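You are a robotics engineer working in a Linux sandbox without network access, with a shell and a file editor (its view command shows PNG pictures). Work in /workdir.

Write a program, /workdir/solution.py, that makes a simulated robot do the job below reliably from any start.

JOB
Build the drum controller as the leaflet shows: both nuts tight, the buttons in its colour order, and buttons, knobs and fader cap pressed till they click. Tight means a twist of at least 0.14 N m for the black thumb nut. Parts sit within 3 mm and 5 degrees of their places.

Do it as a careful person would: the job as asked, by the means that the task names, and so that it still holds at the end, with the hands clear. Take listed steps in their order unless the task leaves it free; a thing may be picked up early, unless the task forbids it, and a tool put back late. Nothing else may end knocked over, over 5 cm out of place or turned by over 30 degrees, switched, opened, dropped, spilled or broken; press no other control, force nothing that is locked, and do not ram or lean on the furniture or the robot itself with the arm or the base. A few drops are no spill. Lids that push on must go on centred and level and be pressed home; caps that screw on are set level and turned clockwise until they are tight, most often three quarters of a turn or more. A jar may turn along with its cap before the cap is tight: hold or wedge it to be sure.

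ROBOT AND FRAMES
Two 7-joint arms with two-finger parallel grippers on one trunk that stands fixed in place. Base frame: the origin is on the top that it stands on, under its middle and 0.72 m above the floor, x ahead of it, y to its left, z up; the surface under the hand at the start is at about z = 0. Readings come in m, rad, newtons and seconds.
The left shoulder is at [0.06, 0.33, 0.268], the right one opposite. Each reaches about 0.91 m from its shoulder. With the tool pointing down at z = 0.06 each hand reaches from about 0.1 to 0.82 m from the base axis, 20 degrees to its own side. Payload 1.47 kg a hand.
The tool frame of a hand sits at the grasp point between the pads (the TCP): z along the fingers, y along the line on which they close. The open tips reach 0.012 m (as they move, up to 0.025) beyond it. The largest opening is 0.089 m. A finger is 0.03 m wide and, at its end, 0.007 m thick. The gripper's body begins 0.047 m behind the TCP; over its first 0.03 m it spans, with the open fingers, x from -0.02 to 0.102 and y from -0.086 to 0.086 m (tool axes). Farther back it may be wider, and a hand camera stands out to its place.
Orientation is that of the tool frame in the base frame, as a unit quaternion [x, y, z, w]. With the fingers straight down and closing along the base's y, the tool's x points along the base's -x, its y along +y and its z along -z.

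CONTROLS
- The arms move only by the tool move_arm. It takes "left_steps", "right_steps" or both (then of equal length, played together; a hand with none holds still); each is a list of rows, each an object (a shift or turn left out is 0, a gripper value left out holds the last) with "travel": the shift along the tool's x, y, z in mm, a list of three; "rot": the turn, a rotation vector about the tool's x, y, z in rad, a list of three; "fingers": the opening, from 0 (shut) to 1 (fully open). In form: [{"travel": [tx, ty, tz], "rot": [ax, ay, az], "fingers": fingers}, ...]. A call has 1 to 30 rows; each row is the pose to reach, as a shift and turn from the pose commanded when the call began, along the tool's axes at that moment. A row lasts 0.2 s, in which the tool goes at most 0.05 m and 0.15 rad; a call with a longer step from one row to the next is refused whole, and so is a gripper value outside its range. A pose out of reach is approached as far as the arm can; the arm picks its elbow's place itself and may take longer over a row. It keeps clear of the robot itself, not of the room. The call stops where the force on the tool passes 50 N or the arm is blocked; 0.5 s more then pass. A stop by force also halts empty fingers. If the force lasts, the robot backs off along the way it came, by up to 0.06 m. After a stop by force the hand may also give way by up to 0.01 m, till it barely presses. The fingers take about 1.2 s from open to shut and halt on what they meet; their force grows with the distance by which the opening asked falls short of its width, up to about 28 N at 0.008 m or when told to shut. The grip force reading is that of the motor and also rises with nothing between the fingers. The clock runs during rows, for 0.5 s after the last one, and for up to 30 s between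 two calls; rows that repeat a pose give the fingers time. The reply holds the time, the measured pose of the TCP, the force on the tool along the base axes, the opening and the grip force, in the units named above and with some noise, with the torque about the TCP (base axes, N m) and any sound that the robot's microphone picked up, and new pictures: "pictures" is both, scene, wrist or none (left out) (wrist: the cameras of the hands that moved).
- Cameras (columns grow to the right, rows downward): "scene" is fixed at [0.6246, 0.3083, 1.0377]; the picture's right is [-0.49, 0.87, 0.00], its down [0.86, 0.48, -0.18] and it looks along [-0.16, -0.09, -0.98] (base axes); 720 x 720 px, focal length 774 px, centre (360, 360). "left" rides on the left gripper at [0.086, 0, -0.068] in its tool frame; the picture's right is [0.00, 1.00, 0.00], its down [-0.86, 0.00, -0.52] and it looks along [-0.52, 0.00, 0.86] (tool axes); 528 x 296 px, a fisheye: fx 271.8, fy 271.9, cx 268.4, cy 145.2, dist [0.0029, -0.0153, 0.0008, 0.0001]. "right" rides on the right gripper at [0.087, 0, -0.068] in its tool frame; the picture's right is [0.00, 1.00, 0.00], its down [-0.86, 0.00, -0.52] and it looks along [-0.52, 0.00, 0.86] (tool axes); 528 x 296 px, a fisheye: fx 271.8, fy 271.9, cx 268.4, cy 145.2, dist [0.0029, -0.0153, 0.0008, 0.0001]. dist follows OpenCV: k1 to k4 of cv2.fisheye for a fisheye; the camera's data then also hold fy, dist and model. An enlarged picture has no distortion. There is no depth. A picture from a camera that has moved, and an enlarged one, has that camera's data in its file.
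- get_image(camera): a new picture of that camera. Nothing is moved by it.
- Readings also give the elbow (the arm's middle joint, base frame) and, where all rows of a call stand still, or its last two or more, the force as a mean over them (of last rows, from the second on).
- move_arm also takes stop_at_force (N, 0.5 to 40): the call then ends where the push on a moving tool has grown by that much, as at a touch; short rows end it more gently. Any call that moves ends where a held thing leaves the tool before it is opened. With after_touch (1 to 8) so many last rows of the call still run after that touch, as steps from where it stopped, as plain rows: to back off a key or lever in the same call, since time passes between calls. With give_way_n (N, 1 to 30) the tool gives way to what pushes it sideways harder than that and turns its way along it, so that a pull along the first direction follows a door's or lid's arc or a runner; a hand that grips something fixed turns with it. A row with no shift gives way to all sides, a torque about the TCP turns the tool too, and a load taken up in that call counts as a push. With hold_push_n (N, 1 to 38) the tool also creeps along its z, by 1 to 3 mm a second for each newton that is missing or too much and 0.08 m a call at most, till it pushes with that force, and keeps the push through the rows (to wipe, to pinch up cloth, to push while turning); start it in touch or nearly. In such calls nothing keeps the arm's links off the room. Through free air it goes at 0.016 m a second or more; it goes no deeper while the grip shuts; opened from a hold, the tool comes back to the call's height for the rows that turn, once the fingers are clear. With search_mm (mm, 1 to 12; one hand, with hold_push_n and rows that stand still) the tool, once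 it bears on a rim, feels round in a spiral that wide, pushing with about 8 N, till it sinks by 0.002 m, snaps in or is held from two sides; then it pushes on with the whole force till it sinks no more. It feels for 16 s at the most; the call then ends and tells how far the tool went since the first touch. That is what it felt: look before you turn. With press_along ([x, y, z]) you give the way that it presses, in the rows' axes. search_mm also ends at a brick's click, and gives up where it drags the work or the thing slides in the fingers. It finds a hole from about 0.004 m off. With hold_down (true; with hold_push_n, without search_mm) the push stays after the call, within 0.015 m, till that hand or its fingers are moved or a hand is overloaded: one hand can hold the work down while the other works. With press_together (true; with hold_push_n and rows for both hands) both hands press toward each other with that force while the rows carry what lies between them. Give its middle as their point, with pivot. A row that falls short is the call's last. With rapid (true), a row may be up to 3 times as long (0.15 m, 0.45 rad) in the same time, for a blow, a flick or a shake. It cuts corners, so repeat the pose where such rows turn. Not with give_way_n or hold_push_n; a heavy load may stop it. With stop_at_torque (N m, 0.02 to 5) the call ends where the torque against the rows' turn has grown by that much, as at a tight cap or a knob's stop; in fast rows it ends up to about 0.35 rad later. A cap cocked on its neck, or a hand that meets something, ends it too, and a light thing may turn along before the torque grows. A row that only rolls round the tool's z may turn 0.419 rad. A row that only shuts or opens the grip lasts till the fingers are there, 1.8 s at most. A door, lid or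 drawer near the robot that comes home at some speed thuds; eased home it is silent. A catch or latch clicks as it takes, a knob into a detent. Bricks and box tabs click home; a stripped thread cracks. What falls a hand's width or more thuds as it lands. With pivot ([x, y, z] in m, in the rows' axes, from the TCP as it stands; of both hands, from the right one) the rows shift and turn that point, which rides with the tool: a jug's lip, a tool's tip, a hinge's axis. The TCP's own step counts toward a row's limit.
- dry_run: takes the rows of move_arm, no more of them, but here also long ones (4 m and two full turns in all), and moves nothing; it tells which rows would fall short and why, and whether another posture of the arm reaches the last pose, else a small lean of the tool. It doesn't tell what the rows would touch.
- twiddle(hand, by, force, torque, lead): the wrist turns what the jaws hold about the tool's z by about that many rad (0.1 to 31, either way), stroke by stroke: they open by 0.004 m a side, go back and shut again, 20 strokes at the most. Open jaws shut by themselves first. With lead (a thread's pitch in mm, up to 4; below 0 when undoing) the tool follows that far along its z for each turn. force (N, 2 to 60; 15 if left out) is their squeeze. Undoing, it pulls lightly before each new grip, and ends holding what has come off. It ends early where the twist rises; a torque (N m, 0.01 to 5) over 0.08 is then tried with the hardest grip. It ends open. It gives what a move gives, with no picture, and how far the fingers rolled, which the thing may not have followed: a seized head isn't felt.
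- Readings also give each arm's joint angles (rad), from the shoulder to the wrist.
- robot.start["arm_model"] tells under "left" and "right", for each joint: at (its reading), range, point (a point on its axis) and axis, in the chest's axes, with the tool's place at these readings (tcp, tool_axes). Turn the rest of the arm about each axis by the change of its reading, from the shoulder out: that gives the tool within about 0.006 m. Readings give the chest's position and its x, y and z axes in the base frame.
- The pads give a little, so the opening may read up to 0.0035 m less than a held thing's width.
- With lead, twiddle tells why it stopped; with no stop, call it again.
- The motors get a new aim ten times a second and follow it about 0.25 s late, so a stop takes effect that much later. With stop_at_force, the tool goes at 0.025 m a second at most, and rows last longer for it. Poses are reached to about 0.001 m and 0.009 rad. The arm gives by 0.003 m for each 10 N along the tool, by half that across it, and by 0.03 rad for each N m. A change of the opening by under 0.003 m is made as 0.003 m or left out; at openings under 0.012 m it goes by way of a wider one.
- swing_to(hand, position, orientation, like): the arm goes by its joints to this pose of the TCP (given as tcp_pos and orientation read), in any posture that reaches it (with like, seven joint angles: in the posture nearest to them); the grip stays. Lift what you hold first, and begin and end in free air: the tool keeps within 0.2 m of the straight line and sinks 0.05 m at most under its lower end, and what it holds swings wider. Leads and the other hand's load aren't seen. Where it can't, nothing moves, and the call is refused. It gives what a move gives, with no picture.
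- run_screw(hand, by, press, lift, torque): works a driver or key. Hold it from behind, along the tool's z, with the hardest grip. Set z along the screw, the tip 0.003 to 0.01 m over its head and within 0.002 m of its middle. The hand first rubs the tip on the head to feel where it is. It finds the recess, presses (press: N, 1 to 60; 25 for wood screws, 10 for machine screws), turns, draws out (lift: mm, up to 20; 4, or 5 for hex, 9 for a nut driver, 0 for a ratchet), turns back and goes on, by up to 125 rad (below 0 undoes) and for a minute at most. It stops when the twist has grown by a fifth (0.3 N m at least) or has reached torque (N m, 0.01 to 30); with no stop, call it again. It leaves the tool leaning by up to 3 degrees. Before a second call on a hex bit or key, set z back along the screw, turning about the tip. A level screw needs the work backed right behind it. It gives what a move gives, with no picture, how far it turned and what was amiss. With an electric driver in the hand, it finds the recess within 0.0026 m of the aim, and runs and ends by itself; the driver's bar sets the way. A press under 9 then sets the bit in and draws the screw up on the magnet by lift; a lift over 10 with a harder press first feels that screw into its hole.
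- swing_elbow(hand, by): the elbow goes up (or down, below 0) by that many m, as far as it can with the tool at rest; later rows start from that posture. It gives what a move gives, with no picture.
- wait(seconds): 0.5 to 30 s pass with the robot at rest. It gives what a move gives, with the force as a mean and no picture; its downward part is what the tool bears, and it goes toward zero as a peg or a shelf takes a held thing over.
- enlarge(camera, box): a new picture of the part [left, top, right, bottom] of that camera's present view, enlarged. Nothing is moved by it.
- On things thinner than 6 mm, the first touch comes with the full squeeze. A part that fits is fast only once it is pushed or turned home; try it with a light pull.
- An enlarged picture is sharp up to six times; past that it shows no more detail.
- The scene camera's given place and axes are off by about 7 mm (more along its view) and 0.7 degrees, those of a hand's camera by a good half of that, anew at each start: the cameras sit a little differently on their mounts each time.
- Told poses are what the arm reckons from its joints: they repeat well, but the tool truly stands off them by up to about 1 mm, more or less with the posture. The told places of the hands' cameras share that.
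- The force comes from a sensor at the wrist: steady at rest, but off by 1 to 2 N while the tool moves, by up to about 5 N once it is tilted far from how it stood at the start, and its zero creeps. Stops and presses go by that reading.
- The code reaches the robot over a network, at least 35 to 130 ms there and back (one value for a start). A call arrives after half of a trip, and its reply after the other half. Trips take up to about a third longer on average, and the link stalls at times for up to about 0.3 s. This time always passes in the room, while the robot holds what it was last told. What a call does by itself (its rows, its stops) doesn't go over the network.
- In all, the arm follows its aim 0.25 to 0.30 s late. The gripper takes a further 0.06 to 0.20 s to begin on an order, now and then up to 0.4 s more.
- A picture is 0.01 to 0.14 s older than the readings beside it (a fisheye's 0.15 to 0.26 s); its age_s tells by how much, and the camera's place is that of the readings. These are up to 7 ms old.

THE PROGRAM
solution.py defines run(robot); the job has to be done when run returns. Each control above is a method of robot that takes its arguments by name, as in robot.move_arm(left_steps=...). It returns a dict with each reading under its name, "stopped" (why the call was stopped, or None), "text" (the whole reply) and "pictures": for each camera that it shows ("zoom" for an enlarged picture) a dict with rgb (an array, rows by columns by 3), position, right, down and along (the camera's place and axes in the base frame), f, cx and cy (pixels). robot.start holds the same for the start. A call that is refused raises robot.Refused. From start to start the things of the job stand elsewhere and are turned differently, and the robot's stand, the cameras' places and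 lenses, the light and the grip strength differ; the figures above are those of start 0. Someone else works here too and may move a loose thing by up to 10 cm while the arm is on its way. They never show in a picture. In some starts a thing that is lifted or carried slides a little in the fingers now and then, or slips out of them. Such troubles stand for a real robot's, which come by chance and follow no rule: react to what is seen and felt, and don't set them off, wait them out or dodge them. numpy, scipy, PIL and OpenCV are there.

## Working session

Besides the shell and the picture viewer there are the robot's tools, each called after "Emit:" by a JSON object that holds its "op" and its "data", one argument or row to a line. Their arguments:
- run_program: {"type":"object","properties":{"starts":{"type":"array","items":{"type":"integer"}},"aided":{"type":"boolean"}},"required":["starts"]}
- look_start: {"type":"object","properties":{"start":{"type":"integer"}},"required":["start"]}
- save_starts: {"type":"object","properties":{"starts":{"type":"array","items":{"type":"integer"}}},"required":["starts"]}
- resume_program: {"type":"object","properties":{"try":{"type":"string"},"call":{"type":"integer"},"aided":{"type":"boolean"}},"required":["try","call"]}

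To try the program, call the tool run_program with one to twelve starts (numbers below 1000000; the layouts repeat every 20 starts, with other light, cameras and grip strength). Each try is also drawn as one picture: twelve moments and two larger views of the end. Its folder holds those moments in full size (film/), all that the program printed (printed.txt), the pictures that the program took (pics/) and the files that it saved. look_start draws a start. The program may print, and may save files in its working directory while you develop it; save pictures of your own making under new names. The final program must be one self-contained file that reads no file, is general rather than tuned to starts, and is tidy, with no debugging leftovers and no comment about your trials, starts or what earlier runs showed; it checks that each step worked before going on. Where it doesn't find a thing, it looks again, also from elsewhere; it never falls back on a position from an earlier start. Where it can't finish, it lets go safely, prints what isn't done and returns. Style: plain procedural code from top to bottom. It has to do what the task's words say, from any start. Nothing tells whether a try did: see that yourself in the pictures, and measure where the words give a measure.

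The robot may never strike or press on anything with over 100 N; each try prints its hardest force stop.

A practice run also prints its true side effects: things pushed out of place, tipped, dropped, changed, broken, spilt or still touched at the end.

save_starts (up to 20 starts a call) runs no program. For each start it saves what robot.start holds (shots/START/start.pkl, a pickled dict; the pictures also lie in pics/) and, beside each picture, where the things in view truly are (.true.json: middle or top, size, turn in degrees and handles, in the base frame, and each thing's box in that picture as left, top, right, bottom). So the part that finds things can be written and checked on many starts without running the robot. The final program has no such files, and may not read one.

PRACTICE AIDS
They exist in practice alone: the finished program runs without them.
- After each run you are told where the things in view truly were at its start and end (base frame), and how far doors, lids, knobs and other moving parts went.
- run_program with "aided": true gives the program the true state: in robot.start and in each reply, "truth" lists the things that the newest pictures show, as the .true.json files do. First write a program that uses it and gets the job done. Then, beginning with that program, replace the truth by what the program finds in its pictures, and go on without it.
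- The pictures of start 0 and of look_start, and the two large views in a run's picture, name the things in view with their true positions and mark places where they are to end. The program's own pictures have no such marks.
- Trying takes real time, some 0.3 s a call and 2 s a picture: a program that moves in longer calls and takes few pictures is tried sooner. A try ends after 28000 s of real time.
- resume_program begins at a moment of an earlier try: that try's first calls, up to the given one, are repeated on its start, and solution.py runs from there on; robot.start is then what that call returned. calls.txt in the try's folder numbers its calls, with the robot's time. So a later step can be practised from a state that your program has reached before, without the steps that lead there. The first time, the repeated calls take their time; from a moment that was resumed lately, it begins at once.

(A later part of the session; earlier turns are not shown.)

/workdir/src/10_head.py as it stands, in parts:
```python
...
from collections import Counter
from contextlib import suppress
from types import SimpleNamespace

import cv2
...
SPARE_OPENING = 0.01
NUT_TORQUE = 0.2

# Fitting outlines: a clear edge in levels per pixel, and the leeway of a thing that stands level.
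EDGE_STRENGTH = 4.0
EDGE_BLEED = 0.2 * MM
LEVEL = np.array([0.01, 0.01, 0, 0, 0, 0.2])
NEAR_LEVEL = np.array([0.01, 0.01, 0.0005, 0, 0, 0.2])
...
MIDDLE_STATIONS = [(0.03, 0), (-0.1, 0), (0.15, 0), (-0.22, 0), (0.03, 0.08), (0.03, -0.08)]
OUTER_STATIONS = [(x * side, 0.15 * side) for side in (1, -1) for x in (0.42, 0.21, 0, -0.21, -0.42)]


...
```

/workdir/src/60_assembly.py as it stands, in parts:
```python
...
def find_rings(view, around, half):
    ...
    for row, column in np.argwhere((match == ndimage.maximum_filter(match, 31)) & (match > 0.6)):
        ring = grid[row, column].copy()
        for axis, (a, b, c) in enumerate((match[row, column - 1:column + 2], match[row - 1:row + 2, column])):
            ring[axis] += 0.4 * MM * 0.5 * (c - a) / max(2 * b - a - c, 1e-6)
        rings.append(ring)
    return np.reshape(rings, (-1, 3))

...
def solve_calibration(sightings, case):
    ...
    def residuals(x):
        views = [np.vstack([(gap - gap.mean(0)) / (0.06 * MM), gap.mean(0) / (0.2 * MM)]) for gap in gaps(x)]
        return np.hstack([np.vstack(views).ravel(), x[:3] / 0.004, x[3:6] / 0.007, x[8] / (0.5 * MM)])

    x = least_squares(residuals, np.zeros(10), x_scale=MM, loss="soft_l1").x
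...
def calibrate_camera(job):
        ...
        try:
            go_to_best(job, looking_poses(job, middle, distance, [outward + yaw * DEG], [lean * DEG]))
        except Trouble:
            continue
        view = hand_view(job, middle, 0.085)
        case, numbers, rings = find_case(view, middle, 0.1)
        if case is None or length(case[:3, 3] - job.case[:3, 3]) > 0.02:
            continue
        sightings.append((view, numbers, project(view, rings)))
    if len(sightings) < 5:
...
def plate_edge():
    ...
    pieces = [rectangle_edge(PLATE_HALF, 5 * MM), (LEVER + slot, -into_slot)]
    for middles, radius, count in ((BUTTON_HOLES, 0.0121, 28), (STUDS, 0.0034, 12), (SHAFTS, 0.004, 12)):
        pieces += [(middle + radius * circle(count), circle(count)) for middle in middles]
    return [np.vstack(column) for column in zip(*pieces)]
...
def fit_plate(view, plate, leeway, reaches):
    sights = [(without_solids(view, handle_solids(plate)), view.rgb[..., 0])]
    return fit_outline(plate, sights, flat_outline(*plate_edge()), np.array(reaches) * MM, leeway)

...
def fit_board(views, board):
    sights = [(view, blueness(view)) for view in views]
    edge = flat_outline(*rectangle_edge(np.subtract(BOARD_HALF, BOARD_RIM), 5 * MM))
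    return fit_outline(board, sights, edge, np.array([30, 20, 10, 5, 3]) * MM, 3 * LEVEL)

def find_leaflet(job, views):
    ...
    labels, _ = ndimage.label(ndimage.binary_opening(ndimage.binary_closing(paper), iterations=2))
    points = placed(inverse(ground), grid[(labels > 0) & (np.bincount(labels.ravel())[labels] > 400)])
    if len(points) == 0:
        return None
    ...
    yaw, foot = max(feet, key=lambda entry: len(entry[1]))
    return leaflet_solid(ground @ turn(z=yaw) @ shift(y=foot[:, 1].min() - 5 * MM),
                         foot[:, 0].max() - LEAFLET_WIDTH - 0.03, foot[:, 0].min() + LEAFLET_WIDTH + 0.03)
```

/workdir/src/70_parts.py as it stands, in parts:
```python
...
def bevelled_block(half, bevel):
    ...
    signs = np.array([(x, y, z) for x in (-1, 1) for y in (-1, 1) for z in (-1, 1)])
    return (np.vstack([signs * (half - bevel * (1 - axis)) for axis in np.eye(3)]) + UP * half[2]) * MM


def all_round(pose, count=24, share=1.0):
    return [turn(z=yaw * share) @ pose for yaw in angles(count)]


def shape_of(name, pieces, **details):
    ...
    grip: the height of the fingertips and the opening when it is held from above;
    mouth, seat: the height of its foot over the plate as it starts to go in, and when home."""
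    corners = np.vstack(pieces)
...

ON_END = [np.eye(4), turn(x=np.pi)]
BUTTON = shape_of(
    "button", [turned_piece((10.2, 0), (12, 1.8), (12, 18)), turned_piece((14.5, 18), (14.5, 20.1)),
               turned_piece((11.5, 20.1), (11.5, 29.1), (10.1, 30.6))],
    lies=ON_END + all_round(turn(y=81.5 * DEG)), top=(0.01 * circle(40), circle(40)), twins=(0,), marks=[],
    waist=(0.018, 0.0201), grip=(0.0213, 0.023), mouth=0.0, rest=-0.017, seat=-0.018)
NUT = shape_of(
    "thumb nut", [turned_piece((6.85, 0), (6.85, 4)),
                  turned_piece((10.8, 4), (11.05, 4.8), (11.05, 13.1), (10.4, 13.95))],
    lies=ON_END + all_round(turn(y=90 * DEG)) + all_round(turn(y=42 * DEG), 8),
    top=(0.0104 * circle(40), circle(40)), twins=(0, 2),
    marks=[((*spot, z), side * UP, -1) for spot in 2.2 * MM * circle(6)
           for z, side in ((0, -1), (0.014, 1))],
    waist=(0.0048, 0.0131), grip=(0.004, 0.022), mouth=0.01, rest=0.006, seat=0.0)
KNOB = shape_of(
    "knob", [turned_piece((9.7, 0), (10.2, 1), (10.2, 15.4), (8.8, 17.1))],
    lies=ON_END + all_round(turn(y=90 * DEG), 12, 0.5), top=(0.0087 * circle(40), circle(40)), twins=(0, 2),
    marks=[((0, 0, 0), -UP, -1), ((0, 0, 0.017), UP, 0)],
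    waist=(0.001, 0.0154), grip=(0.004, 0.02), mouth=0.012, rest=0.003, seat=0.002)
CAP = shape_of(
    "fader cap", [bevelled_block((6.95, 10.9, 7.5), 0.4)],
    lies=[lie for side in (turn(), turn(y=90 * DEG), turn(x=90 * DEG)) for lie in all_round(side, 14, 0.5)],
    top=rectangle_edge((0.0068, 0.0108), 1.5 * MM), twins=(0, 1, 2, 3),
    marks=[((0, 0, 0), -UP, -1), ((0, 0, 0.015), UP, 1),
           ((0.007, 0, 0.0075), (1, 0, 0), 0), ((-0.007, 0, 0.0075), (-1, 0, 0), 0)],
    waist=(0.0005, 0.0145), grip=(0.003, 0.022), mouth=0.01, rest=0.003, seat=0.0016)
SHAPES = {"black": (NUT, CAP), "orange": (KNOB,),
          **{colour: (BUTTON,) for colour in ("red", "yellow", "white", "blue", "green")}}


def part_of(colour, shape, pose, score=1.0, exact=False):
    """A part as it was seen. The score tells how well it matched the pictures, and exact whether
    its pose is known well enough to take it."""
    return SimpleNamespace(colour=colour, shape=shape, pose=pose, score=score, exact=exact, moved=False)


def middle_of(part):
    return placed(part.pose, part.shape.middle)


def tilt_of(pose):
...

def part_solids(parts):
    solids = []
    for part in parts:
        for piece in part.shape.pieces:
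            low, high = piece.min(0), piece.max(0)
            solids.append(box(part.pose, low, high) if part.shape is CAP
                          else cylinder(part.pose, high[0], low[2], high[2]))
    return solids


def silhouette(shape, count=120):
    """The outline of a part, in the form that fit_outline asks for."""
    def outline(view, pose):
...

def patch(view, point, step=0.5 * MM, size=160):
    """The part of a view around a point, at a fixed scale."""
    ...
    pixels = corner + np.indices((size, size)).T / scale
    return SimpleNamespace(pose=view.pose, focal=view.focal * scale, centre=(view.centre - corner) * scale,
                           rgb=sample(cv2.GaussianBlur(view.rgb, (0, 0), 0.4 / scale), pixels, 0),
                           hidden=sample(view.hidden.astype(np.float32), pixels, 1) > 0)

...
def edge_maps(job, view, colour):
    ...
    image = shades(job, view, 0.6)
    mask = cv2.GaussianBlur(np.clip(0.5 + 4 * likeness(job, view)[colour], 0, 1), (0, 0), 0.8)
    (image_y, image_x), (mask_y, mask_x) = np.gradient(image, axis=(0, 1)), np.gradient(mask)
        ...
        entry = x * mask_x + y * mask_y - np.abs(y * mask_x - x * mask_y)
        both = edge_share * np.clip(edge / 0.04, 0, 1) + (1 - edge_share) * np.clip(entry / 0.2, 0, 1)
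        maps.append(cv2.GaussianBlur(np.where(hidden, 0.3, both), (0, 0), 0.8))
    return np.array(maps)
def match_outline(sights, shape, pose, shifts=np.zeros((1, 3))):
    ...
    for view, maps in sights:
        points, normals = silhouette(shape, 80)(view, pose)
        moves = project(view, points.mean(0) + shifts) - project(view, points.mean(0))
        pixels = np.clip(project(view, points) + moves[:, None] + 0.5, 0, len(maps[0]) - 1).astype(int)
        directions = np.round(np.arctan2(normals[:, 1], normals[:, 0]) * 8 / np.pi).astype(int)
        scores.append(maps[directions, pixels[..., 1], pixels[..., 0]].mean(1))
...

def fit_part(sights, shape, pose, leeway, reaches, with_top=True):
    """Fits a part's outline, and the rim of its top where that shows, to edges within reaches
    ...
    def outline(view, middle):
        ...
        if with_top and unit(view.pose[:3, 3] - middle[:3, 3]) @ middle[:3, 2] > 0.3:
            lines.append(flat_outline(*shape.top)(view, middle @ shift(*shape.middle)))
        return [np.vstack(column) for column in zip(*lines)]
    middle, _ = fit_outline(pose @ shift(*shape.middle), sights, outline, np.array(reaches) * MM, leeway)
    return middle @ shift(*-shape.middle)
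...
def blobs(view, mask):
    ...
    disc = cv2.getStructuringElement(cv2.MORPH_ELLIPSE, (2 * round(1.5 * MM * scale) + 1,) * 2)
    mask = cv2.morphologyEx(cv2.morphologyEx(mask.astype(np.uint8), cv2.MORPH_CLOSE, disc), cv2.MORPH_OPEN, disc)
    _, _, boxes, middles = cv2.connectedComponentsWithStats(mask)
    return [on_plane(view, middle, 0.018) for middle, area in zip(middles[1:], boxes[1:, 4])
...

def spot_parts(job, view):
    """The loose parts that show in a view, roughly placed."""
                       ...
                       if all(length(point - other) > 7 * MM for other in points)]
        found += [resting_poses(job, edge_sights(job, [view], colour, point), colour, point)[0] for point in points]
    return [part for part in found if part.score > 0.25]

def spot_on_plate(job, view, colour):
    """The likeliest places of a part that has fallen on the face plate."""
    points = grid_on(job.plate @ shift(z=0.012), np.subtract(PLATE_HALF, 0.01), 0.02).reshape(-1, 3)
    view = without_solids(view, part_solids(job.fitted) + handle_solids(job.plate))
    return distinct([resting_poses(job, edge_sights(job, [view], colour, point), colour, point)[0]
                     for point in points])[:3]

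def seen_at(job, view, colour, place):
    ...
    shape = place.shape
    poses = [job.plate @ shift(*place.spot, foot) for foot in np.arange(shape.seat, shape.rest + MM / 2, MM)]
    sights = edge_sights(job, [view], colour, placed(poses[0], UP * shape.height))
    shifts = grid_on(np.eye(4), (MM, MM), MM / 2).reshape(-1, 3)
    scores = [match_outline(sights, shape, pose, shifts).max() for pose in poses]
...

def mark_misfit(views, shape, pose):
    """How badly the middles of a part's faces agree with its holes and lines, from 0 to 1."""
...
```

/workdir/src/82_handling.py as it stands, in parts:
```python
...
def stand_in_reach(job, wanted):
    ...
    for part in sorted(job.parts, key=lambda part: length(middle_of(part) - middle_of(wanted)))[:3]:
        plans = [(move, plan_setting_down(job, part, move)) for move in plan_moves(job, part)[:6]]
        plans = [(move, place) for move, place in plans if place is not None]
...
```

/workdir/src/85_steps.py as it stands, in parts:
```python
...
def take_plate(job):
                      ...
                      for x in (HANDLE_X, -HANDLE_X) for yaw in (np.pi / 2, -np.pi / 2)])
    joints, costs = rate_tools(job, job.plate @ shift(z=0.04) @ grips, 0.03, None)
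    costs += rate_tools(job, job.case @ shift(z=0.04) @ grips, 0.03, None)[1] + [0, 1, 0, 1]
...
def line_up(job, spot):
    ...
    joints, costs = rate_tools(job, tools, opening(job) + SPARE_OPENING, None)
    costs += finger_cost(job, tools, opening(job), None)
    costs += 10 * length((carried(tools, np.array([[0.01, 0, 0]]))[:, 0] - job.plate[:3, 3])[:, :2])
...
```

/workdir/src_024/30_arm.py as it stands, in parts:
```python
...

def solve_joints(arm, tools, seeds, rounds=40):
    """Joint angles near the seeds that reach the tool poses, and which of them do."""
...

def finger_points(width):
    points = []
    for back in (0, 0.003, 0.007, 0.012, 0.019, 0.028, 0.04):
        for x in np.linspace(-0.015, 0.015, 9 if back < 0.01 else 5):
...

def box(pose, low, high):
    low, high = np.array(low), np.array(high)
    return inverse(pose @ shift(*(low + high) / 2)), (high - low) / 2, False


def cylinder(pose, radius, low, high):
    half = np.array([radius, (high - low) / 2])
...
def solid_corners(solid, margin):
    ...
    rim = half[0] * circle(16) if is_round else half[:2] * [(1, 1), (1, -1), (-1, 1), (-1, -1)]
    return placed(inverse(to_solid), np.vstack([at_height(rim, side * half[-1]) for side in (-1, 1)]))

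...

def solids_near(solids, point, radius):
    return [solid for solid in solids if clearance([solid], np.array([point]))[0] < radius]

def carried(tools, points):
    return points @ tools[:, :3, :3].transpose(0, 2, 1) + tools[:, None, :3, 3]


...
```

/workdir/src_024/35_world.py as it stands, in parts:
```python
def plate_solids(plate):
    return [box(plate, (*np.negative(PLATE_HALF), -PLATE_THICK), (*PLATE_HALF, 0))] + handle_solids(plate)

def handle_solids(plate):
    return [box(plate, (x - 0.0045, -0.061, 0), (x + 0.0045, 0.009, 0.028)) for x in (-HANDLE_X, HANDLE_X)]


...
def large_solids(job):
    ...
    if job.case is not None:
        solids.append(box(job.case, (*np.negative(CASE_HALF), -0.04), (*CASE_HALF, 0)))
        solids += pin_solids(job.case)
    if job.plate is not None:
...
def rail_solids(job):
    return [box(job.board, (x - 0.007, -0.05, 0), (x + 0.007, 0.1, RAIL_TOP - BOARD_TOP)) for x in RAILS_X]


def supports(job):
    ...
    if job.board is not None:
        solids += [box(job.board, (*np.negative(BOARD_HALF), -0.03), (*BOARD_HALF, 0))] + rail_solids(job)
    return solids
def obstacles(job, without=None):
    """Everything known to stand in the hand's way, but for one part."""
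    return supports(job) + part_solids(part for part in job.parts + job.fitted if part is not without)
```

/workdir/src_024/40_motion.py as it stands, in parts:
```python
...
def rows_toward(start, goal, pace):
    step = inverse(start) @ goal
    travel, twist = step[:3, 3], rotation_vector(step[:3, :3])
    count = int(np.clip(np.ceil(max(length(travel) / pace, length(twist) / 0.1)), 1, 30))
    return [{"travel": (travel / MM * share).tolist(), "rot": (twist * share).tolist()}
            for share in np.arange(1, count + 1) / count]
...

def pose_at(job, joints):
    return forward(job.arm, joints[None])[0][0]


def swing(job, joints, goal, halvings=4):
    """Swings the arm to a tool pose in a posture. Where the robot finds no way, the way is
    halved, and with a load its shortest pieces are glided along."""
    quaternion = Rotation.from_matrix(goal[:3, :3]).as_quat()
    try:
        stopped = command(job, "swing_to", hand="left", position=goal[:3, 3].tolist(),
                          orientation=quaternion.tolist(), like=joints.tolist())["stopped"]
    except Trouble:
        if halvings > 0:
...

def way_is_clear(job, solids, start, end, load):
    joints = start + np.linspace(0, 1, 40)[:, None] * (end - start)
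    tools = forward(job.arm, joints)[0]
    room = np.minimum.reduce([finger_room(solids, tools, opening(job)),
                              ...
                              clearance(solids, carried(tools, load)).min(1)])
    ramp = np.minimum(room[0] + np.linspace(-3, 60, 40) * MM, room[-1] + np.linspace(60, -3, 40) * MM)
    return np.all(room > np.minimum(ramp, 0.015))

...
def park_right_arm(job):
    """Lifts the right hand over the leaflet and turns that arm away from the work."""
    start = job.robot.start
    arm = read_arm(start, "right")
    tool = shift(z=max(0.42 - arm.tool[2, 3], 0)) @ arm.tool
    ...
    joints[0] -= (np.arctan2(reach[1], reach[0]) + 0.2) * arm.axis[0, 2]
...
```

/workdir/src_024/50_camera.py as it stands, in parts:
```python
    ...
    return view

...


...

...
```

```bash
cd /workdir && rm -rf src_pre && cp -r src src_pre && cat > /tmp/e1.py <<'E'
from sub import *
sub('10','''OUTER_STATIONS = [(x * side, 0.15 * side) for side in (1, -1) for x in (0.42, 0.21, 0, -0.21, -0.42)]''',
'''OUTER_STATIONS = [(x * side, 0.15 * side) for side in (1, -1)
                  for x in (0.42, 0.21, 0, -0.21, -0.42)]''')
sub('10','''# Fitting outlines: a clear edge in levels per pixel, and the leeway of a thing that stands level.
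EDGE_STRENGTH = 4.0
EDGE_BLEED = 0.2 * MM
''','''# A clear edge in levels per pixel, and how far blur may move an outline in or out.
EDGE_STRENGTH = 4.0
EDGE_BLEED = 0.2 * MM

# Leeways in fitting an outline: how freely a thing may shift along x, y, z and turn about them.
''')
sub('30','''    return placed(inverse(to_solid), np.vstack([at_height(rim, side * half[-1]) for side in (-1, 1)]))''',
'''    corners = np.vstack([at_height(rim, -half[-1]), at_height(rim, half[-1])])
    return placed(inverse(to_solid), corners)''')
sub('30','''def box(pose, low, high):
''','''def box(pose, low, high):
    """A solid is the inverse of its pose, its half sizes, and whether it is round."""
''')
sub('30','''def cylinder(pose''','''def slab(pose, half, depth):
    """A box that hangs under the plane z = 0 of a pose."""
    return box(pose, (-half[0], -half[1], -depth), (*half, 0))


def cylinder(pose''')
sub('30','''def carried(tools, points):
''','''def carried(tools, points):
    """Points of the tool frame, in the base frame, for each of several tool poses."""
''')
sub('30','''def finger_points(width):
''','''def finger_points(width):
    """Points on the fingers in the tool frame, those of their tips first."""
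''')
sub('35','''    return [box(plate, (*np.negative(PLATE_HALF), -PLATE_THICK), (*PLATE_HALF, 0))] + handle_solids(plate)''',
'''    return [slab(plate, PLATE_HALF, PLATE_THICK)] + handle_solids(plate)''')
sub('35','''(x + 0.0045, 0.009, 0.028)) for x in''','''(x + 0.0045, 0.009, 0.028))
            for x in''')
sub('35','''        solids.append(box(job.case, (*np.negative(CASE_HALF), -0.04), (*CASE_HALF, 0)))
        solids += pin_solids(job.case)''','''        solids += [slab(job.case, CASE_HALF, 0.04)] + pin_solids(job.case)''')
sub('35','''RAIL_TOP - BOARD_TOP)) for x in''','''RAIL_TOP - BOARD_TOP))
            for x in''')
sub('35','''[box(job.board, (*np.negative(BOARD_HALF), -0.03), (*BOARD_HALF, 0))]''','''[slab(job.board, BOARD_HALF, 0.03)]''')
sub('35','''    return supports(job) + part_solids(part for part in job.parts + job.fitted if part is not without)''',
'''    return supports(job) + part_solids(job.parts + job.fitted, without)''')
sub('70','''def part_solids(parts):
    solids = []
    for part in parts:
        for piece in part.shape.pieces:
            low, high = piece.min(0), piece.max(0)
            solids.append(box(part.pose, low, high) if part.shape is CAP
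                          else cylinder(part.pose, high[0], low[2], high[2]))
    return solids
''','''def piece_solid(part, piece):
    low, high = piece.min(0), piece.max(0)
    if part.shape is CAP:
        return box(part.pose, low, high)
    return cylinder(part.pose, high[0], low[2], high[2])


def part_solids(parts, without=None):
    return [piece_solid(part, piece) for part in parts if part is not without
            for piece in part.shape.pieces]
''')
sub('75','''part_solids(other for other in job.parts if other is not part)''','''part_solids(job.parts, part)''')
sub('40','''    travel, twist = step[:3, 3], rotation_vector(step[:3, :3])
    count = int(np.clip(np.ceil(max(length(travel) / pace, length(twist) / 0.1)), 1, 30))
    return [{"travel": (travel / MM''','''    way, twist = step[:3, 3], rotation_vector(step[:3, :3])
    count = int(np.clip(np.ceil(max(length(way) / pace, length(twist) / 0.1)), 1, 30))
    return [{"travel": (way / MM''')
sub('40','''    ramp = np.minimum(room[0] + np.linspace(-3, 60, 40) * MM, room[-1] + np.linspace(60, -3, 40) * MM)
    return np.all(room > np.minimum(ramp, 0.015))''','''    ramp = np.linspace(-3, 60, 40) * MM
    needed = np.minimum(room[0] + ramp, room[-1] + ramp[::-1])
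    return np.all(room > np.minimum(needed, 0.015))''')
sub('40','''def way_is_clear(job, solids, start, end, load):
''','''def way_is_clear(job, solids, start, end, load):
    """Whether the arm keeps its distance between two postures; near them it may be closer."""
''')
sub('40','''def swing(job, joints, goal, halvings=4):''','''def swing_arm(job, hand, joints, tool):
    """Swings an arm by its joints. Tells whether it was stopped."""
    quaternion = Rotation.from_matrix(tool[:3, :3]).as_quat()
    reply = command(job, "swing_to", hand=hand, position=tool[:3, 3].tolist(),
                    orientation=quaternion.tolist(), like=joints.tolist())
    return bool(reply["stopped"])


def swing(job, joints, goal, halvings=4):''')
sub('40','''    quaternion = Rotation.from_matrix(goal[:3, :3]).as_quat()
    try:
        stopped = command(job, "swing_to", hand="left", position=goal[:3, 3].tolist(),
                          orientation=quaternion.tolist(), like=joints.tolist())["stopped"]
''','''    try:
        stopped = swing_arm(job, "left", joints, goal)
''')
sub('40','''    tool = forward(arm, joints[None])[0][0]
    command(job, "swing_to", hand="right", position=tool[:3, 3].tolist(),
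            orientation=Rotation.from_matrix(tool[:3, :3]).as_quat().tolist(), like=joints.tolist())''',
'''    swing_arm(job, "right", joints, pose_at(arm, joints))''')
sub('40','''    start = job.robot.start
    arm = read_arm(start, "right")''','''    arm = read_arm(job.robot.start, "right")''')
sub('40','''def pose_at(job, joints):
    return forward(job.arm, joints[None])[0][0]


''','')
sub('30','''def solve_joints(''','''def pose_at(arm, joints):
    return forward(arm, joints[None])[0][0]


def solve_joints(''')
import re
s=open('src/40_motion.py').read(); open('src/40_motion.py','w').write(s.replace('pose_at(job, ','pose_at(job.arm, '))
redef('50','finger_mask','''
def finger_mask(view, tool, width):
    """The pixels of a view that the gripper's body, knuckles and fingers cover."""
    tip = fingertip(width)
    finger = [(-0.0008, tip + 0.001), (0.009, tip + 0.001), (0.013, tip - 0.04),
              (-0.0008, tip - 0.04)]
    knuckle = [(-0.001, tip - 0.036), (0.018, tip - 0.036), (0.05, -0.05), (-0.02, -0.05)]
    pieces = [[(x, y, z) for x in (-0.034, 0.034) for y in (-0.052, 0.052)
               for z in (-0.046, -0.085)]]
    pieces += [[(x, side * (width / 2 + y), z) for x in (-0.0168, 0.0168) for y, z in profile]
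               for side in (-1, 1) for profile in (finger, knuckle)]
    mask = np.zeros(view.rgb.shape[:2], np.uint8)
    for corners in pieces:
        fill_hull(mask, project(view, placed(tool, corners)))
    return mask > 0
''')
sub('50','''    room = np.minimum(finger_room(solids, tools, opening(job)), hand_room(solids, tools, opening(job)))
    costs[room < 0.015] = np.inf
''','''    costs[finger_room(solids, tools, opening(job)) < 0.015] = np.inf
    costs[hand_room(solids, tools, opening(job)) < 0.015] = np.inf
''')
redef('50','fit_outline','''
def outline_gaps(view, image, outline, pose, reach):
    """A row for each point of an outline that is in view: the gap to the nearest edge, how clear
    that edge is, and how the point follows each of the six motions of the pose."""
    points, normals = outline(view, pose)
    pixels = project(view, points)
    seen = sample((~view.hidden).astype(np.float32), pixels[:, None], 0)[:, 0] > 0.99
    if seen.sum() < 5:
        return np.zeros((0, 8))
    points, normals, pixels = points[seen], normals[seen], pixels[seen]
    scale = pixels_per_metre(view, pose[:3, 3])
    offsets, strengths = find_edges(image, pixels, normals, max(reach * scale, 1.5))
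    local = placed(inverse(pose), points)
    moved = [project(view, placed(nudged(pose, 1e-4 * motion), local)) for motion in np.eye(6)]
    slopes = np.einsum("kni,ni->nk", moved - pixels, normals) / 1e-4 / scale
    return np.column_stack([offsets / scale, np.clip(strengths / EDGE_STRENGTH, 0, 1) ** 2, slopes])


def fit_outline(pose, sights, outline, reaches, leeway):
    """Moves a pose until its outline lies on edges in the pictures, sought within ever smaller
    reaches in millimetres. A sight is a view and its image. Gives the pose and the share of the
    outline in view that has an edge on it."""
    for reach in np.array(reaches) * MM:
        rows = np.vstack([outline_gaps(*sight, outline, pose, reach) for sight in sights])
        if len(rows) == 0:
            return pose, 0.0
        gaps, weights = rows[:, 0], rows[:, 1]
        slopes = np.column_stack([rows[:, 2:] * leeway, np.full(len(rows), EDGE_BLEED)])
        change = np.zeros(7)
        for spread in np.array([1, 0.5, 0.3, 0.2]) * reach:
            trust = weights / (1 + ((gaps - slopes @ change) / spread) ** 2) ** 2
            weighted = slopes.T * trust / MM ** 2
            change = np.linalg.solve(weighted @ slopes + np.eye(7), weighted @ gaps)
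        pose = nudged(pose, change[:6] * leeway)
    return pose, np.mean(weights * (np.abs(gaps - slopes @ change) < 0.5 * reach))
''')
sub('60','''np.array(reaches) * MM, leeway)''','''reaches, leeway)''')
sub('60','''np.array([30, 20, 10, 5, 3]) * MM, 3 * LEVEL''','''(30, 20, 10, 5, 3), 3 * LEVEL''')
sub('70','''np.array(reaches) * MM, leeway)''','''reaches, leeway)''')
sub('50','''def find_edges(''','''# ---------------------------------------------------------------- fitting outlines

def find_edges(''')
redef('55','likeness','''
def likeness(job, view):
    """For each colour, by how much each pixel is nearer to it than to any other."""
    image = shades(job, view)
    gaps = [np.min([length(image - np.float32([red, blue, 0.3 * light]))
                    for red, blue, light in group], 0) for group in PALETTE.values()]
    first, second = np.sort(gaps, 0)[:2]
    return {colour: np.where(gap == first, second, first) - gap - view.hidden
            for colour, gap in zip(PALETTE, gaps)}
''')
sub('60','''        for axis, (a, b, c) in enumerate((match[row, column - 1:column + 2], match[row - 1:row + 2, column])):
            ring[axis] += 0.4 * MM * 0.5 * (c - a) / max(2 * b - a - c, 1e-6)
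        rings.append(ring)
''','''        x = peak_offset(*match[row, column - 1:column + 2])
        y = peak_offset(*match[row - 1:row + 2, column])
        rings.append(grid[row, column] + 0.4 * MM * np.array([x, y, 0]))
''')
sub('60','''        ring = grid[row, column].copy()
''','')
sub('50','''    fraction = 0.5 * (after - before) / np.maximum(2 * peak - before - after, 1e-9)
    return steps[best] + 0.5 * np.clip(fraction, -1, 1), peak''','''    return steps[best] + 0.5 * peak_offset(before, peak, after), peak''')
sub('50','''def find_edges(''','''def peak_offset(before, peak, after):
    """Where a parabola through three samples peaks, in steps from the middle one."""
    return np.clip(0.5 * (after - before) / np.maximum(2 * peak - before - after, 1e-9), -1, 1)


def find_edges(''')
sub('60','''        views = [np.vstack([(gap - gap.mean(0)) / (0.06 * MM), gap.mean(0) / (0.2 * MM)]) for gap in gaps(x)]
        return np.hstack([np.vstack(views).ravel(), x[:3] / 0.004, x[3:6] / 0.007, x[8] / (0.5 * MM)])
''','''        terms = [x[:3] / 0.004, x[3:6] / 0.007, x[8] / (0.5 * MM)]
        for gap in gaps(x):
            terms += [(gap - gap.mean(0)).ravel() / (0.06 * MM), gap.mean(0) / (0.2 * MM)]
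        return np.hstack(terms)
''')
sub('60','''        try:
            go_to_best(job, looking_poses(job, middle, distance, [outward + yaw * DEG], [lean * DEG]))
''','''        tools = looking_poses(job, middle, distance, [outward + yaw * DEG], [lean * DEG])
        try:
            go_to_best(job, tools)
''')
sub('60','''        if case is None or length(case[:3, 3] - job.case[:3, 3]) > 0.02:
            continue
        sightings.append((view''','''        if case is not None and length(case[:3, 3] - job.case[:3, 3]) < 0.025:
            sightings.append((view''')
sub('60','''    for middles, radius, count in ((BUTTON_HOLES, 0.0121, 28), (STUDS, 0.0034, 12), (SHAFTS, 0.004, 12)):
''','''    holes = ((BUTTON_HOLES, 0.0121, 28), (STUDS, 0.0034, 12), (SHAFTS, 0.004, 12))
    for middles, radius, count in holes:
''')
sub('60','''    points = placed(inverse(ground), grid[(labels > 0) & (np.bincount(labels.ravel())[labels] > 400)])
''','''    areas = np.bincount(labels.ravel())[labels]
    points = placed(inverse(ground), grid[(labels > 0) & (areas > 400)])
''')
sub('60','''    return leaflet_solid(ground @ turn(z=yaw) @ shift(y=foot[:, 1].min() - 5 * MM),
                         foot[:, 0].max() - LEAFLET_WIDTH - 0.03, foot[:, 0].min() + LEAFLET_WIDTH + 0.03)''',
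'''    return leaflet_solid(ground @ turn(z=yaw) @ shift(y=foot[:, 1].min() - 5 * MM),
                         left=foot[:, 0].max() - LEAFLET_WIDTH - 0.03,
                         right=foot[:, 0].min() + LEAFLET_WIDTH + 0.03)''')
# ---- parts
sub('70','''    return (np.vstack([signs * (half - bevel * (1 - axis)) for axis in np.eye(3)]) + UP * half[2]) * MM''',
'''    corners = np.vstack([signs * (half - bevel * (1 - axis)) for axis in np.eye(3)])
    return (corners + UP * half[2]) * MM''')
s=open('src/70_parts.py').read()
a=s.index('ON_END = '); b=s.index('SHAPES = {')
s=s[:a]+'''ON_END = [np.eye(4), turn(x=np.pi)]
BUTTON = shape_of(
    "button",
    [turned_piece((10.2, 0), (12, 1.8), (12, 18)),
     turned_piece((14.5, 18), (14.5, 20.1)),
     turned_piece((11.5, 20.1), (11.5, 29.1), (10.1, 30.6))],
    lies=ON_END + all_round(turn(y=81.5 * DEG)),
    top=(0.01 * circle(40), circle(40)),
    twins=(0,),
    marks=[],
    waist=(0.018, 0.0201), grip=(0.0213, 0.023), mouth=0.0, rest=-0.017, seat=-0.018)
NUT = shape_of(
    "thumb nut",
    [turned_piece((6.85, 0), (6.85, 4)),
     turned_piece((10.8, 4), (11.05, 4.8), (11.05, 13.1), (10.4, 13.95))],
    lies=ON_END + all_round(turn(y=90 * DEG)) + all_round(turn(y=42 * DEG), 8),
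    top=(0.0104 * circle(40), circle(40)),
    twins=(0, 2),
    marks=[((*spot, z), side * UP, -1) for spot in 2.2 * MM * circle(6)
           for z, side in ((0, -1), (0.014, 1))],
    waist=(0.0048, 0.0131), grip=(0.004, 0.022), mouth=0.01, rest=0.006, seat=0.0)
KNOB = shape_of(
    "knob",
    [turned_piece((9.7, 0), (10.2, 1), (10.2, 15.4), (8.8, 17.1))],
    lies=ON_END + all_round(turn(y=90 * DEG), 12, 0.5),
    top=(0.0087 * circle(40), circle(40)),
    twins=(0, 2),
    marks=[((0, 0, 0), -UP, -1), ((0, 0, 0.017), UP, 0)],
    waist=(0.001, 0.0154), grip=(0.004, 0.02), mouth=0.012, rest=0.003, seat=0.002)
CAP = shape_of(
    "fader cap",
    [bevelled_block((6.95, 10.9, 7.5), 0.4)],
    lies=[lie for side in (turn(), turn(y=90 * DEG), turn(x=90 * DEG))
          for lie in all_round(side, 14, 0.5)],
    top=rectangle_edge((0.0068, 0.0108), 1.5 * MM),
    twins=(0, 1, 2, 3),
    marks=[((0, 0, 0), -UP, -1), ((0, 0, 0.015), UP, 1),
           ((0.007, 0, 0.0075), (1, 0, 0), 0), ((-0.007, 0, 0.0075), (-1, 0, 0), 0)],
    waist=(0.0005, 0.0145), grip=(0.003, 0.022), mouth=0.01, rest=0.003, seat=0.0016)
'''+s[b:]
open('src/70_parts.py','w').write(s)
sub('70','''    mouth, seat: the height of its foot over the plate as it starts to go in, and when home."""''',
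'''    mouth, rest, seat: the height of its foot over the plate as it starts to go in, when it sits
    there loosely, and when it is home."""''')
sub('70','''def all_round(pose, count=24, share=1.0):
''','''def all_round(pose, count=24, share=1.0):
    """The pose turned about the vertical in even steps, through that share of a full turn."""
''')
sub('70','''score=score, exact=exact, moved=False)''','''score=score, exact=exact,
                           moved=False)''')
redef('70','silhouette','''
def hull_of(view, corners):
    """The sides of a convex piece's outline: their starts and ends, and in the picture their
    lengths and inward normals."""
    pixels = project(view, corners)
    starts = cv2.convexHull(pixels.astype(np.float32), returnPoints=False)[:, 0]
    ends = np.roll(starts, -1)
    sides = pixels[ends] - pixels[starts]
    return corners[starts], corners[ends], length(sides), unit(sides)[:, ::-1] * [-1, 1]


def silhouette(shape, view, pose, count=120):
    """Points on the outline of a part in a view, and their inward normals in the picture."""
    hulls = [hull_of(view, placed(pose, piece)) for piece in shape.pieces]
    starts, ends, spans, normals = (np.concatenate(column) for column in zip(*hulls))
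    way = (np.arange(count) + 0.5) / count * spans.sum()
    side = np.searchsorted(np.cumsum(spans), way)
    remaining = (np.cumsum(spans)[side] - way) / spans[side]
    points = ends[side] + (starts - ends)[side] * remaining[:, None]
    pixels, bare = project(view, points), np.ones(count, bool)
    for corners, _, _, inward in hulls:
        bare &= (pixels @ inward.T - np.sum(project(view, corners) * inward, 1)).min(1) < 0.05
    return points[bare], normals[side][bare]
''')
sub('70','silhouette(shape, 80)(view, pose)','silhouette(shape, view, pose, 80)')
redef('60','flat_outline','''
def flat_outline(edge, view, pose):
    """The points of a flat figure's edge, and their normals as they show in a view."""
    points, normals = edge
    along = normals[:, ::-1] * [1, -1]
    spots, ahead, inside = (project(view, placed(pose, at_height(points + 1e-4 * step, 0)))
                            for step in (0, along, normals))
    across = unit(ahead - spots)[:, ::-1] * [1, -1]
    across *= np.sign(np.sum(across * (inside - spots), 1))[:, None]
    return placed(pose, at_height(points, 0)), across
''')
sub('60','flat_outline(*plate_edge())','partial(flat_outline, plate_edge())')
sub('60','''    edge = flat_outline(*rectangle_edge(np.subtract(BOARD_HALF, BOARD_RIM), 5 * MM))
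    return fit_outline(board, sights, edge, (30''','''    edge = rectangle_edge(np.subtract(BOARD_HALF, BOARD_RIM), 5 * MM)
    return fit_outline(board, sights, partial(flat_outline, edge), (30''')
sub('10','from contextlib import suppress\n','from contextlib import suppress\nfrom functools import partial\n')
redef('70','fit_part','''
def part_outline(shape, with_top, view, middle):
    """The outline of a part whose middle is at a pose, with the rim of its top if that shows."""
    lines = [silhouette(shape, view, middle @ shift(*-shape.middle))]
    if with_top and unit(view.pose[:3, 3] - middle[:3, 3]) @ middle[:3, 2] > 0.3:
        lines.append(flat_outline(shape.top, view, middle @ shift(*shape.middle)))
    return [np.vstack(column) for column in zip(*lines)]


def fit_part(sights, shape, pose, leeway, reaches, with_top=True):
    outline = partial(part_outline, shape, with_top)
    middle, _ = fit_outline(pose @ shift(*shape.middle), sights, outline, reaches, leeway)
    return middle @ shift(*-shape.middle)
''')
sub('70','''    return SimpleNamespace(pose=view.pose, focal=view.focal * scale, centre=(view.centre - corner) * scale,
''','''    return SimpleNamespace(pose=view.pose, focal=view.focal * scale,
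                           centre=(view.centre - corner) * scale,
''')
sub('70','''        both = edge_share * np.clip(edge / 0.04, 0, 1) + (1 - edge_share) * np.clip(entry / 0.2, 0, 1)
''','''        both = (edge_share * np.clip(edge / 0.04, 0, 1)
                + (1 - edge_share) * np.clip(entry / 0.2, 0, 1))
''')
sub('70','''        pixels = np.clip(project(view, points) + moves[:, None] + 0.5, 0, len(maps[0]) - 1).astype(int)
''','''        pixels = np.round(project(view, points) + moves[:, None])
        pixels = np.clip(pixels, 0, len(maps[0]) - 1).astype(int)
''')
sub('70','''    mask = cv2.morphologyEx(cv2.morphologyEx(mask.astype(np.uint8), cv2.MORPH_CLOSE, disc), cv2.MORPH_OPEN, disc)
''','''    mask = cv2.morphologyEx(mask.astype(np.uint8), cv2.MORPH_CLOSE, disc)
    mask = cv2.morphologyEx(mask, cv2.MORPH_OPEN, disc)
''')
sub('70','''        found += [resting_poses(job, edge_sights(job, [view], colour, point), colour, point)[0] for point in points]
''','''        found += [likeliest_part(job, view, colour, point) for point in points]
''')
sub('70','''def spot_parts(''','''def likeliest_part(job, view, colour, point):
    return resting_poses(job, edge_sights(job, [view], colour, point), colour, point)[0]


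def spot_parts(''')
sub('70','''    points = grid_on(job.plate @ shift(z=0.012), np.subtract(PLATE_HALF, 0.01), 0.02).reshape(-1, 3)
''','''    grid = grid_on(job.plate @ shift(z=0.012), np.subtract(PLATE_HALF, 0.01), 0.02)
''')
sub('70','''    return distinct([resting_poses(job, edge_sights(job, [view], colour, point), colour, point)[0]
                     for point in points])[:3]''','''    return distinct([likeliest_part(job, view, colour, point) for point in np.vstack(grid)])[:3]''')
sub('70','''    poses = [job.plate @ shift(*place.spot, foot) for foot in np.arange(shape.seat, shape.rest + MM / 2, MM)]
''','''    poses = [job.plate @ shift(*place.spot, foot)
             for foot in np.arange(shape.seat, shape.rest + MM / 2, MM)]
''')
redef('70','mark_misfit','''
def mark_contrast(view, pose, middle, normal):
    """Whether a point on a face is darker (-1) or brighter (1) than the face around it."""
    across = np.eye(3)[np.argsort(np.abs(normal))[:2]]
    spots = placed(pose, middle + np.stack([0.4 * circle(8), 5.7 * circle(8)]) * MM @ across)
    inner, outer = np.median(sample(view.rgb, project(view, spots), 0).mean(2), 1)
    return np.clip(2 * np.log((inner + 6) / (outer + 6)), -1, 1)


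def mark_misfit(views, shape, pose):
    """How badly the middles of a part's faces agree with its holes and lines, from 0 to 1."""
    misfits, weights = [0.25], [0.05]
    for view in views:
        for middle, normal, expected in shape.marks:
            facing = unit(view.pose[:3, 3] - placed(pose, middle)) @ pose[:3, :3] @ normal
            if facing > 0.2:
                misfits.append(min((mark_contrast(view, pose, middle, normal) - expected) ** 2, 1))
                weights.append(facing)
    return np.average(misfits, weights=weights)
''')
sub('70','''def patch(view''','''# ---------------------------------------------------------------- recognising the small parts

def patch(view''')
# ---- grasps
redef('75','finger_cost','''
def finger_cost(job, tools, width, without):
    near = obstacles_near(job, tools, 0.08, without)
    room = np.minimum(finger_room(near, tools, width),
                      finger_room(near, tools, width + SPARE_OPENING))
    return np.where(room > MM, 3 * shortfall(room, 4 * MM), np.inf)
''')
redef('75','rate_tools','''
def obstacles_near(job, tools, distance, without):
    points = tools[:, :3, 3]
    return [solid for solid in obstacles(job, without)
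            if clearance([solid], points).min() < distance]


def rate_tools(job, tools, width, without):
    """Postures and costs for tool poses close to things, the cost infinite where one won't do."""
    room = hand_room(obstacles_near(job, tools, 0.3, without), tools, width)
    joints, costs = np.zeros((len(tools), 7)), np.full(len(tools), np.inf)
    free = room > 2 * MM
    if free.any():
        joints[free], costs[free] = postures(job, tools[free], obstacles(job, without))
    return joints, costs + 3 * shortfall(room, 0.012)
''')
redef('30','solids_near','')
sub('75','''def shortfall(room, wanted):
''','''def shortfall(room, wanted):
    """A cost that is 0 with the room wanted and grows to 1 with none."""
''')
redef('75','closing_lines','''
def closing_lines(part):
    """The near-level directions along which the jaws can close on a part, each with the width
    there and points, midway between the jaws, at which the pads would bear."""
    shape, axes = part.shape, part.pose[:3, :3]
    heights = np.linspace(*shape.waist, 5)
    if shape is CAP:
        end_face = [(x, 0, z) for x in (-0.0065, 0, 0.0065) for z in heights]
        side_face = [(0, y, z) for y in (-0.0105, 0, 0.0105) for z in heights]
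        lines = [(axes[:, 1], 0.022, end_face), (axes[:, 0], 0.014, side_face)]
    else:
        level = unit(np.cross(UP, axes[:, 2] + 1e-6 * axes[:, 0]))
        diameter = 2 * shape.corners[:, 0].max()
        lines = [(placed(turn(*angle * axes[:, 2]), level), diameter, np.outer(heights, UP))
                 for angle in angles(12) / 2]
        end_face = at_height(length(shape.pieces[0][:, :2]).min() * circle(12), shape.height / 2)
        lines.append((axes[:, 2], shape.height, end_face))
    return [(side * line, width, placed(part.pose, points)) for line, width, points in lines
            for side in (-1, 1) if abs(line[2]) < 0.55]
''')
sub('75','''        return turns + [(turn_onto(axis, UP, short * DEG), (short / 15) ** 2) for short in (0, 10, 15, 20)]
    return turns + [(turn_onto(side * unit(np.cross(line, axis)), UP, short * DEG), (short / 8) ** 2)
''','''        return turns + [(turn_onto(axis, UP, short * DEG), (short / 15) ** 2)
                        for short in (0, 10, 15, 20)]
    flank = unit(np.cross(line, axis))
    return turns + [(turn_onto(side * flank, UP, short * DEG), (short / 8) ** 2)
''')
redef('75','plan_moves','''
def leaning_tools(part):
    """Tool poses at all leans with the fingertips at the middle of a part, each with the width
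    between the jaws and the points at which the pads would bear."""
    leaning = []
    for line, width, points in closing_lines(part):
        down = unit(line * line[2] - UP)
        upright = pose_of(points.mean(0), np.transpose([np.cross(line, down), line, down]))
        leaning += [(upright @ turn(y=lean * DEG) @ shift(z=-fingertip(width)), width, points)
                    for lean in range(-40, 61, 5)]
    return leaning


def holds_around(tool, width, points):
    """Poses near that of the tool in which the pads cover these points, and their costs."""
    tools = np.tile(tool, (len(PAD_SHIFTS), 1, 1))
    tools[:, :3, 3] = placed(tool, PAD_SHIFTS)
    on_pad = carried(inverse(tools), points)
    inside = np.minimum(fingertip(width) - on_pad[..., 2], 0.015 - np.abs(on_pad[..., 0]))
    costs = (12 * shortfall(inside.max(1), 6 * MM)
             + 2 * shortfall(np.clip(inside, 0, 6 * MM).mean(1), 6 * MM))
    firm = inside.max(1) > 2.5 * MM
    return tools[firm], costs[firm]


def drops_from(tools, width, corners):
    """How far a part with these corners must drop because the hand reaches lower than it."""
    tips = np.vstack([finger_points(width)[:36], finger_points(width + SPARE_OPENING)[:36]])
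    balls = hand_balls(width + SPARE_OPENING)
    lowest = np.minimum(carried(tools, tips)[..., 2].min(1) - 1.2 * MM,
                        (carried(tools, balls[:, :3])[..., 2] - balls[:, 3]).min(1) - 8 * MM)
    return np.maximum(corners[:, 2].min() - lowest, 0)


def possible_moves(job, part):
    """Groups of grasps in reach that share a lean and a righting turn, with their costs."""
    leaning = leaning_tools(part)
    joints, reach_costs = rate_tools(job, np.array([tool for tool, _, _ in leaning]), 0.035, part)
    moves = []
    for i in np.flatnonzero(np.isfinite(reach_costs)):
        tool, width, points = leaning[i]
        tools, hold_costs = holds_around(tool, width, points)
        for righting, tipping_cost in righting_turns(part, tool[:3, 1]):
            corners = placed(righting @ part.pose, part.shape.corners)
            drops = drops_from(righting @ tools, width, corners)
            costs = (reach_costs[i] + hold_costs + tipping_cost + (drops / (3 * MM)) ** 2
                     + lean_cost(tool) + lean_cost(righting @ tool))
            low = drops < 7 * MM
            if low.any():
                moves.append(SimpleNamespace(tools=tools[low], costs=costs[low], drops=drops[low],
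                                             righting=righting, joints=joints[i], width=width))
    return moves


def plan_moves(job, part):
    """Ways to take a part at any lean and to set it down the right way up, the best first."""
    chosen = []
    for move in sorted(possible_moves(job, part), key=lambda move: move.costs.min()):
        if sum(other.cost < move.costs.min() for other in chosen) >= 6:
            break
        costs = move.costs + finger_cost(job, move.tools, move.width, part)
        best = costs.argmin()
        move.tool, move.drop, move.cost = move.tools[best], move.drops[best], costs[best]
        if np.isfinite(move.cost):
            chosen.append(move)
    return sorted(chosen, key=lambda move: move.cost)
''')
sub('10','NUT_TORQUE = 0.2\n','''NUT_TORQUE = 0.2
PAD_SHIFTS = np.array([(x, 0, z) for x in range(-10, 11, 2) for z in range(-4, 9)]) * MM
''')
sub('75','''    tool = shift(*-placed(pose, part.shape.middle)[:2], move.drop - foot) @ move.righting @ move.tool
''','''    middle = placed(pose, part.shape.middle)
    tool = shift(*-middle[:2], move.drop - foot) @ move.righting @ move.tool
''')
E
python3 -c "exec(open('/tmp/e1.py').read())"; python3 lint.py; awk 'length>100{print FILENAME":"FNR}' src/*.py | tr '\n' ' '
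```

```text
unused: set()
command undefined {'refusal'}
persist undefined {'trouble'}
lines 2221 long 22
src/70_parts.py:273 src/80_stock.py:9 src/80_stock.py:42 src/80_stock.py:43 src/80_stock.py:88 src/80_stock.py:104 src/80_stock.py:114 src/80_stock.py:119 src/80_stock.py:121 src/80_stock.py:131 src/80_stock.py:151 src/82_handling.py:47 src/82_handling.py:64 src/82_handling.py:80 src/85_steps.py:83 src/85_steps.py:121 src/85_steps.py:130 src/85_steps.py:161 src/90_run.py:7 src/90_run.py:13 src/90_run.py:14 src/90_run.py:84 
```

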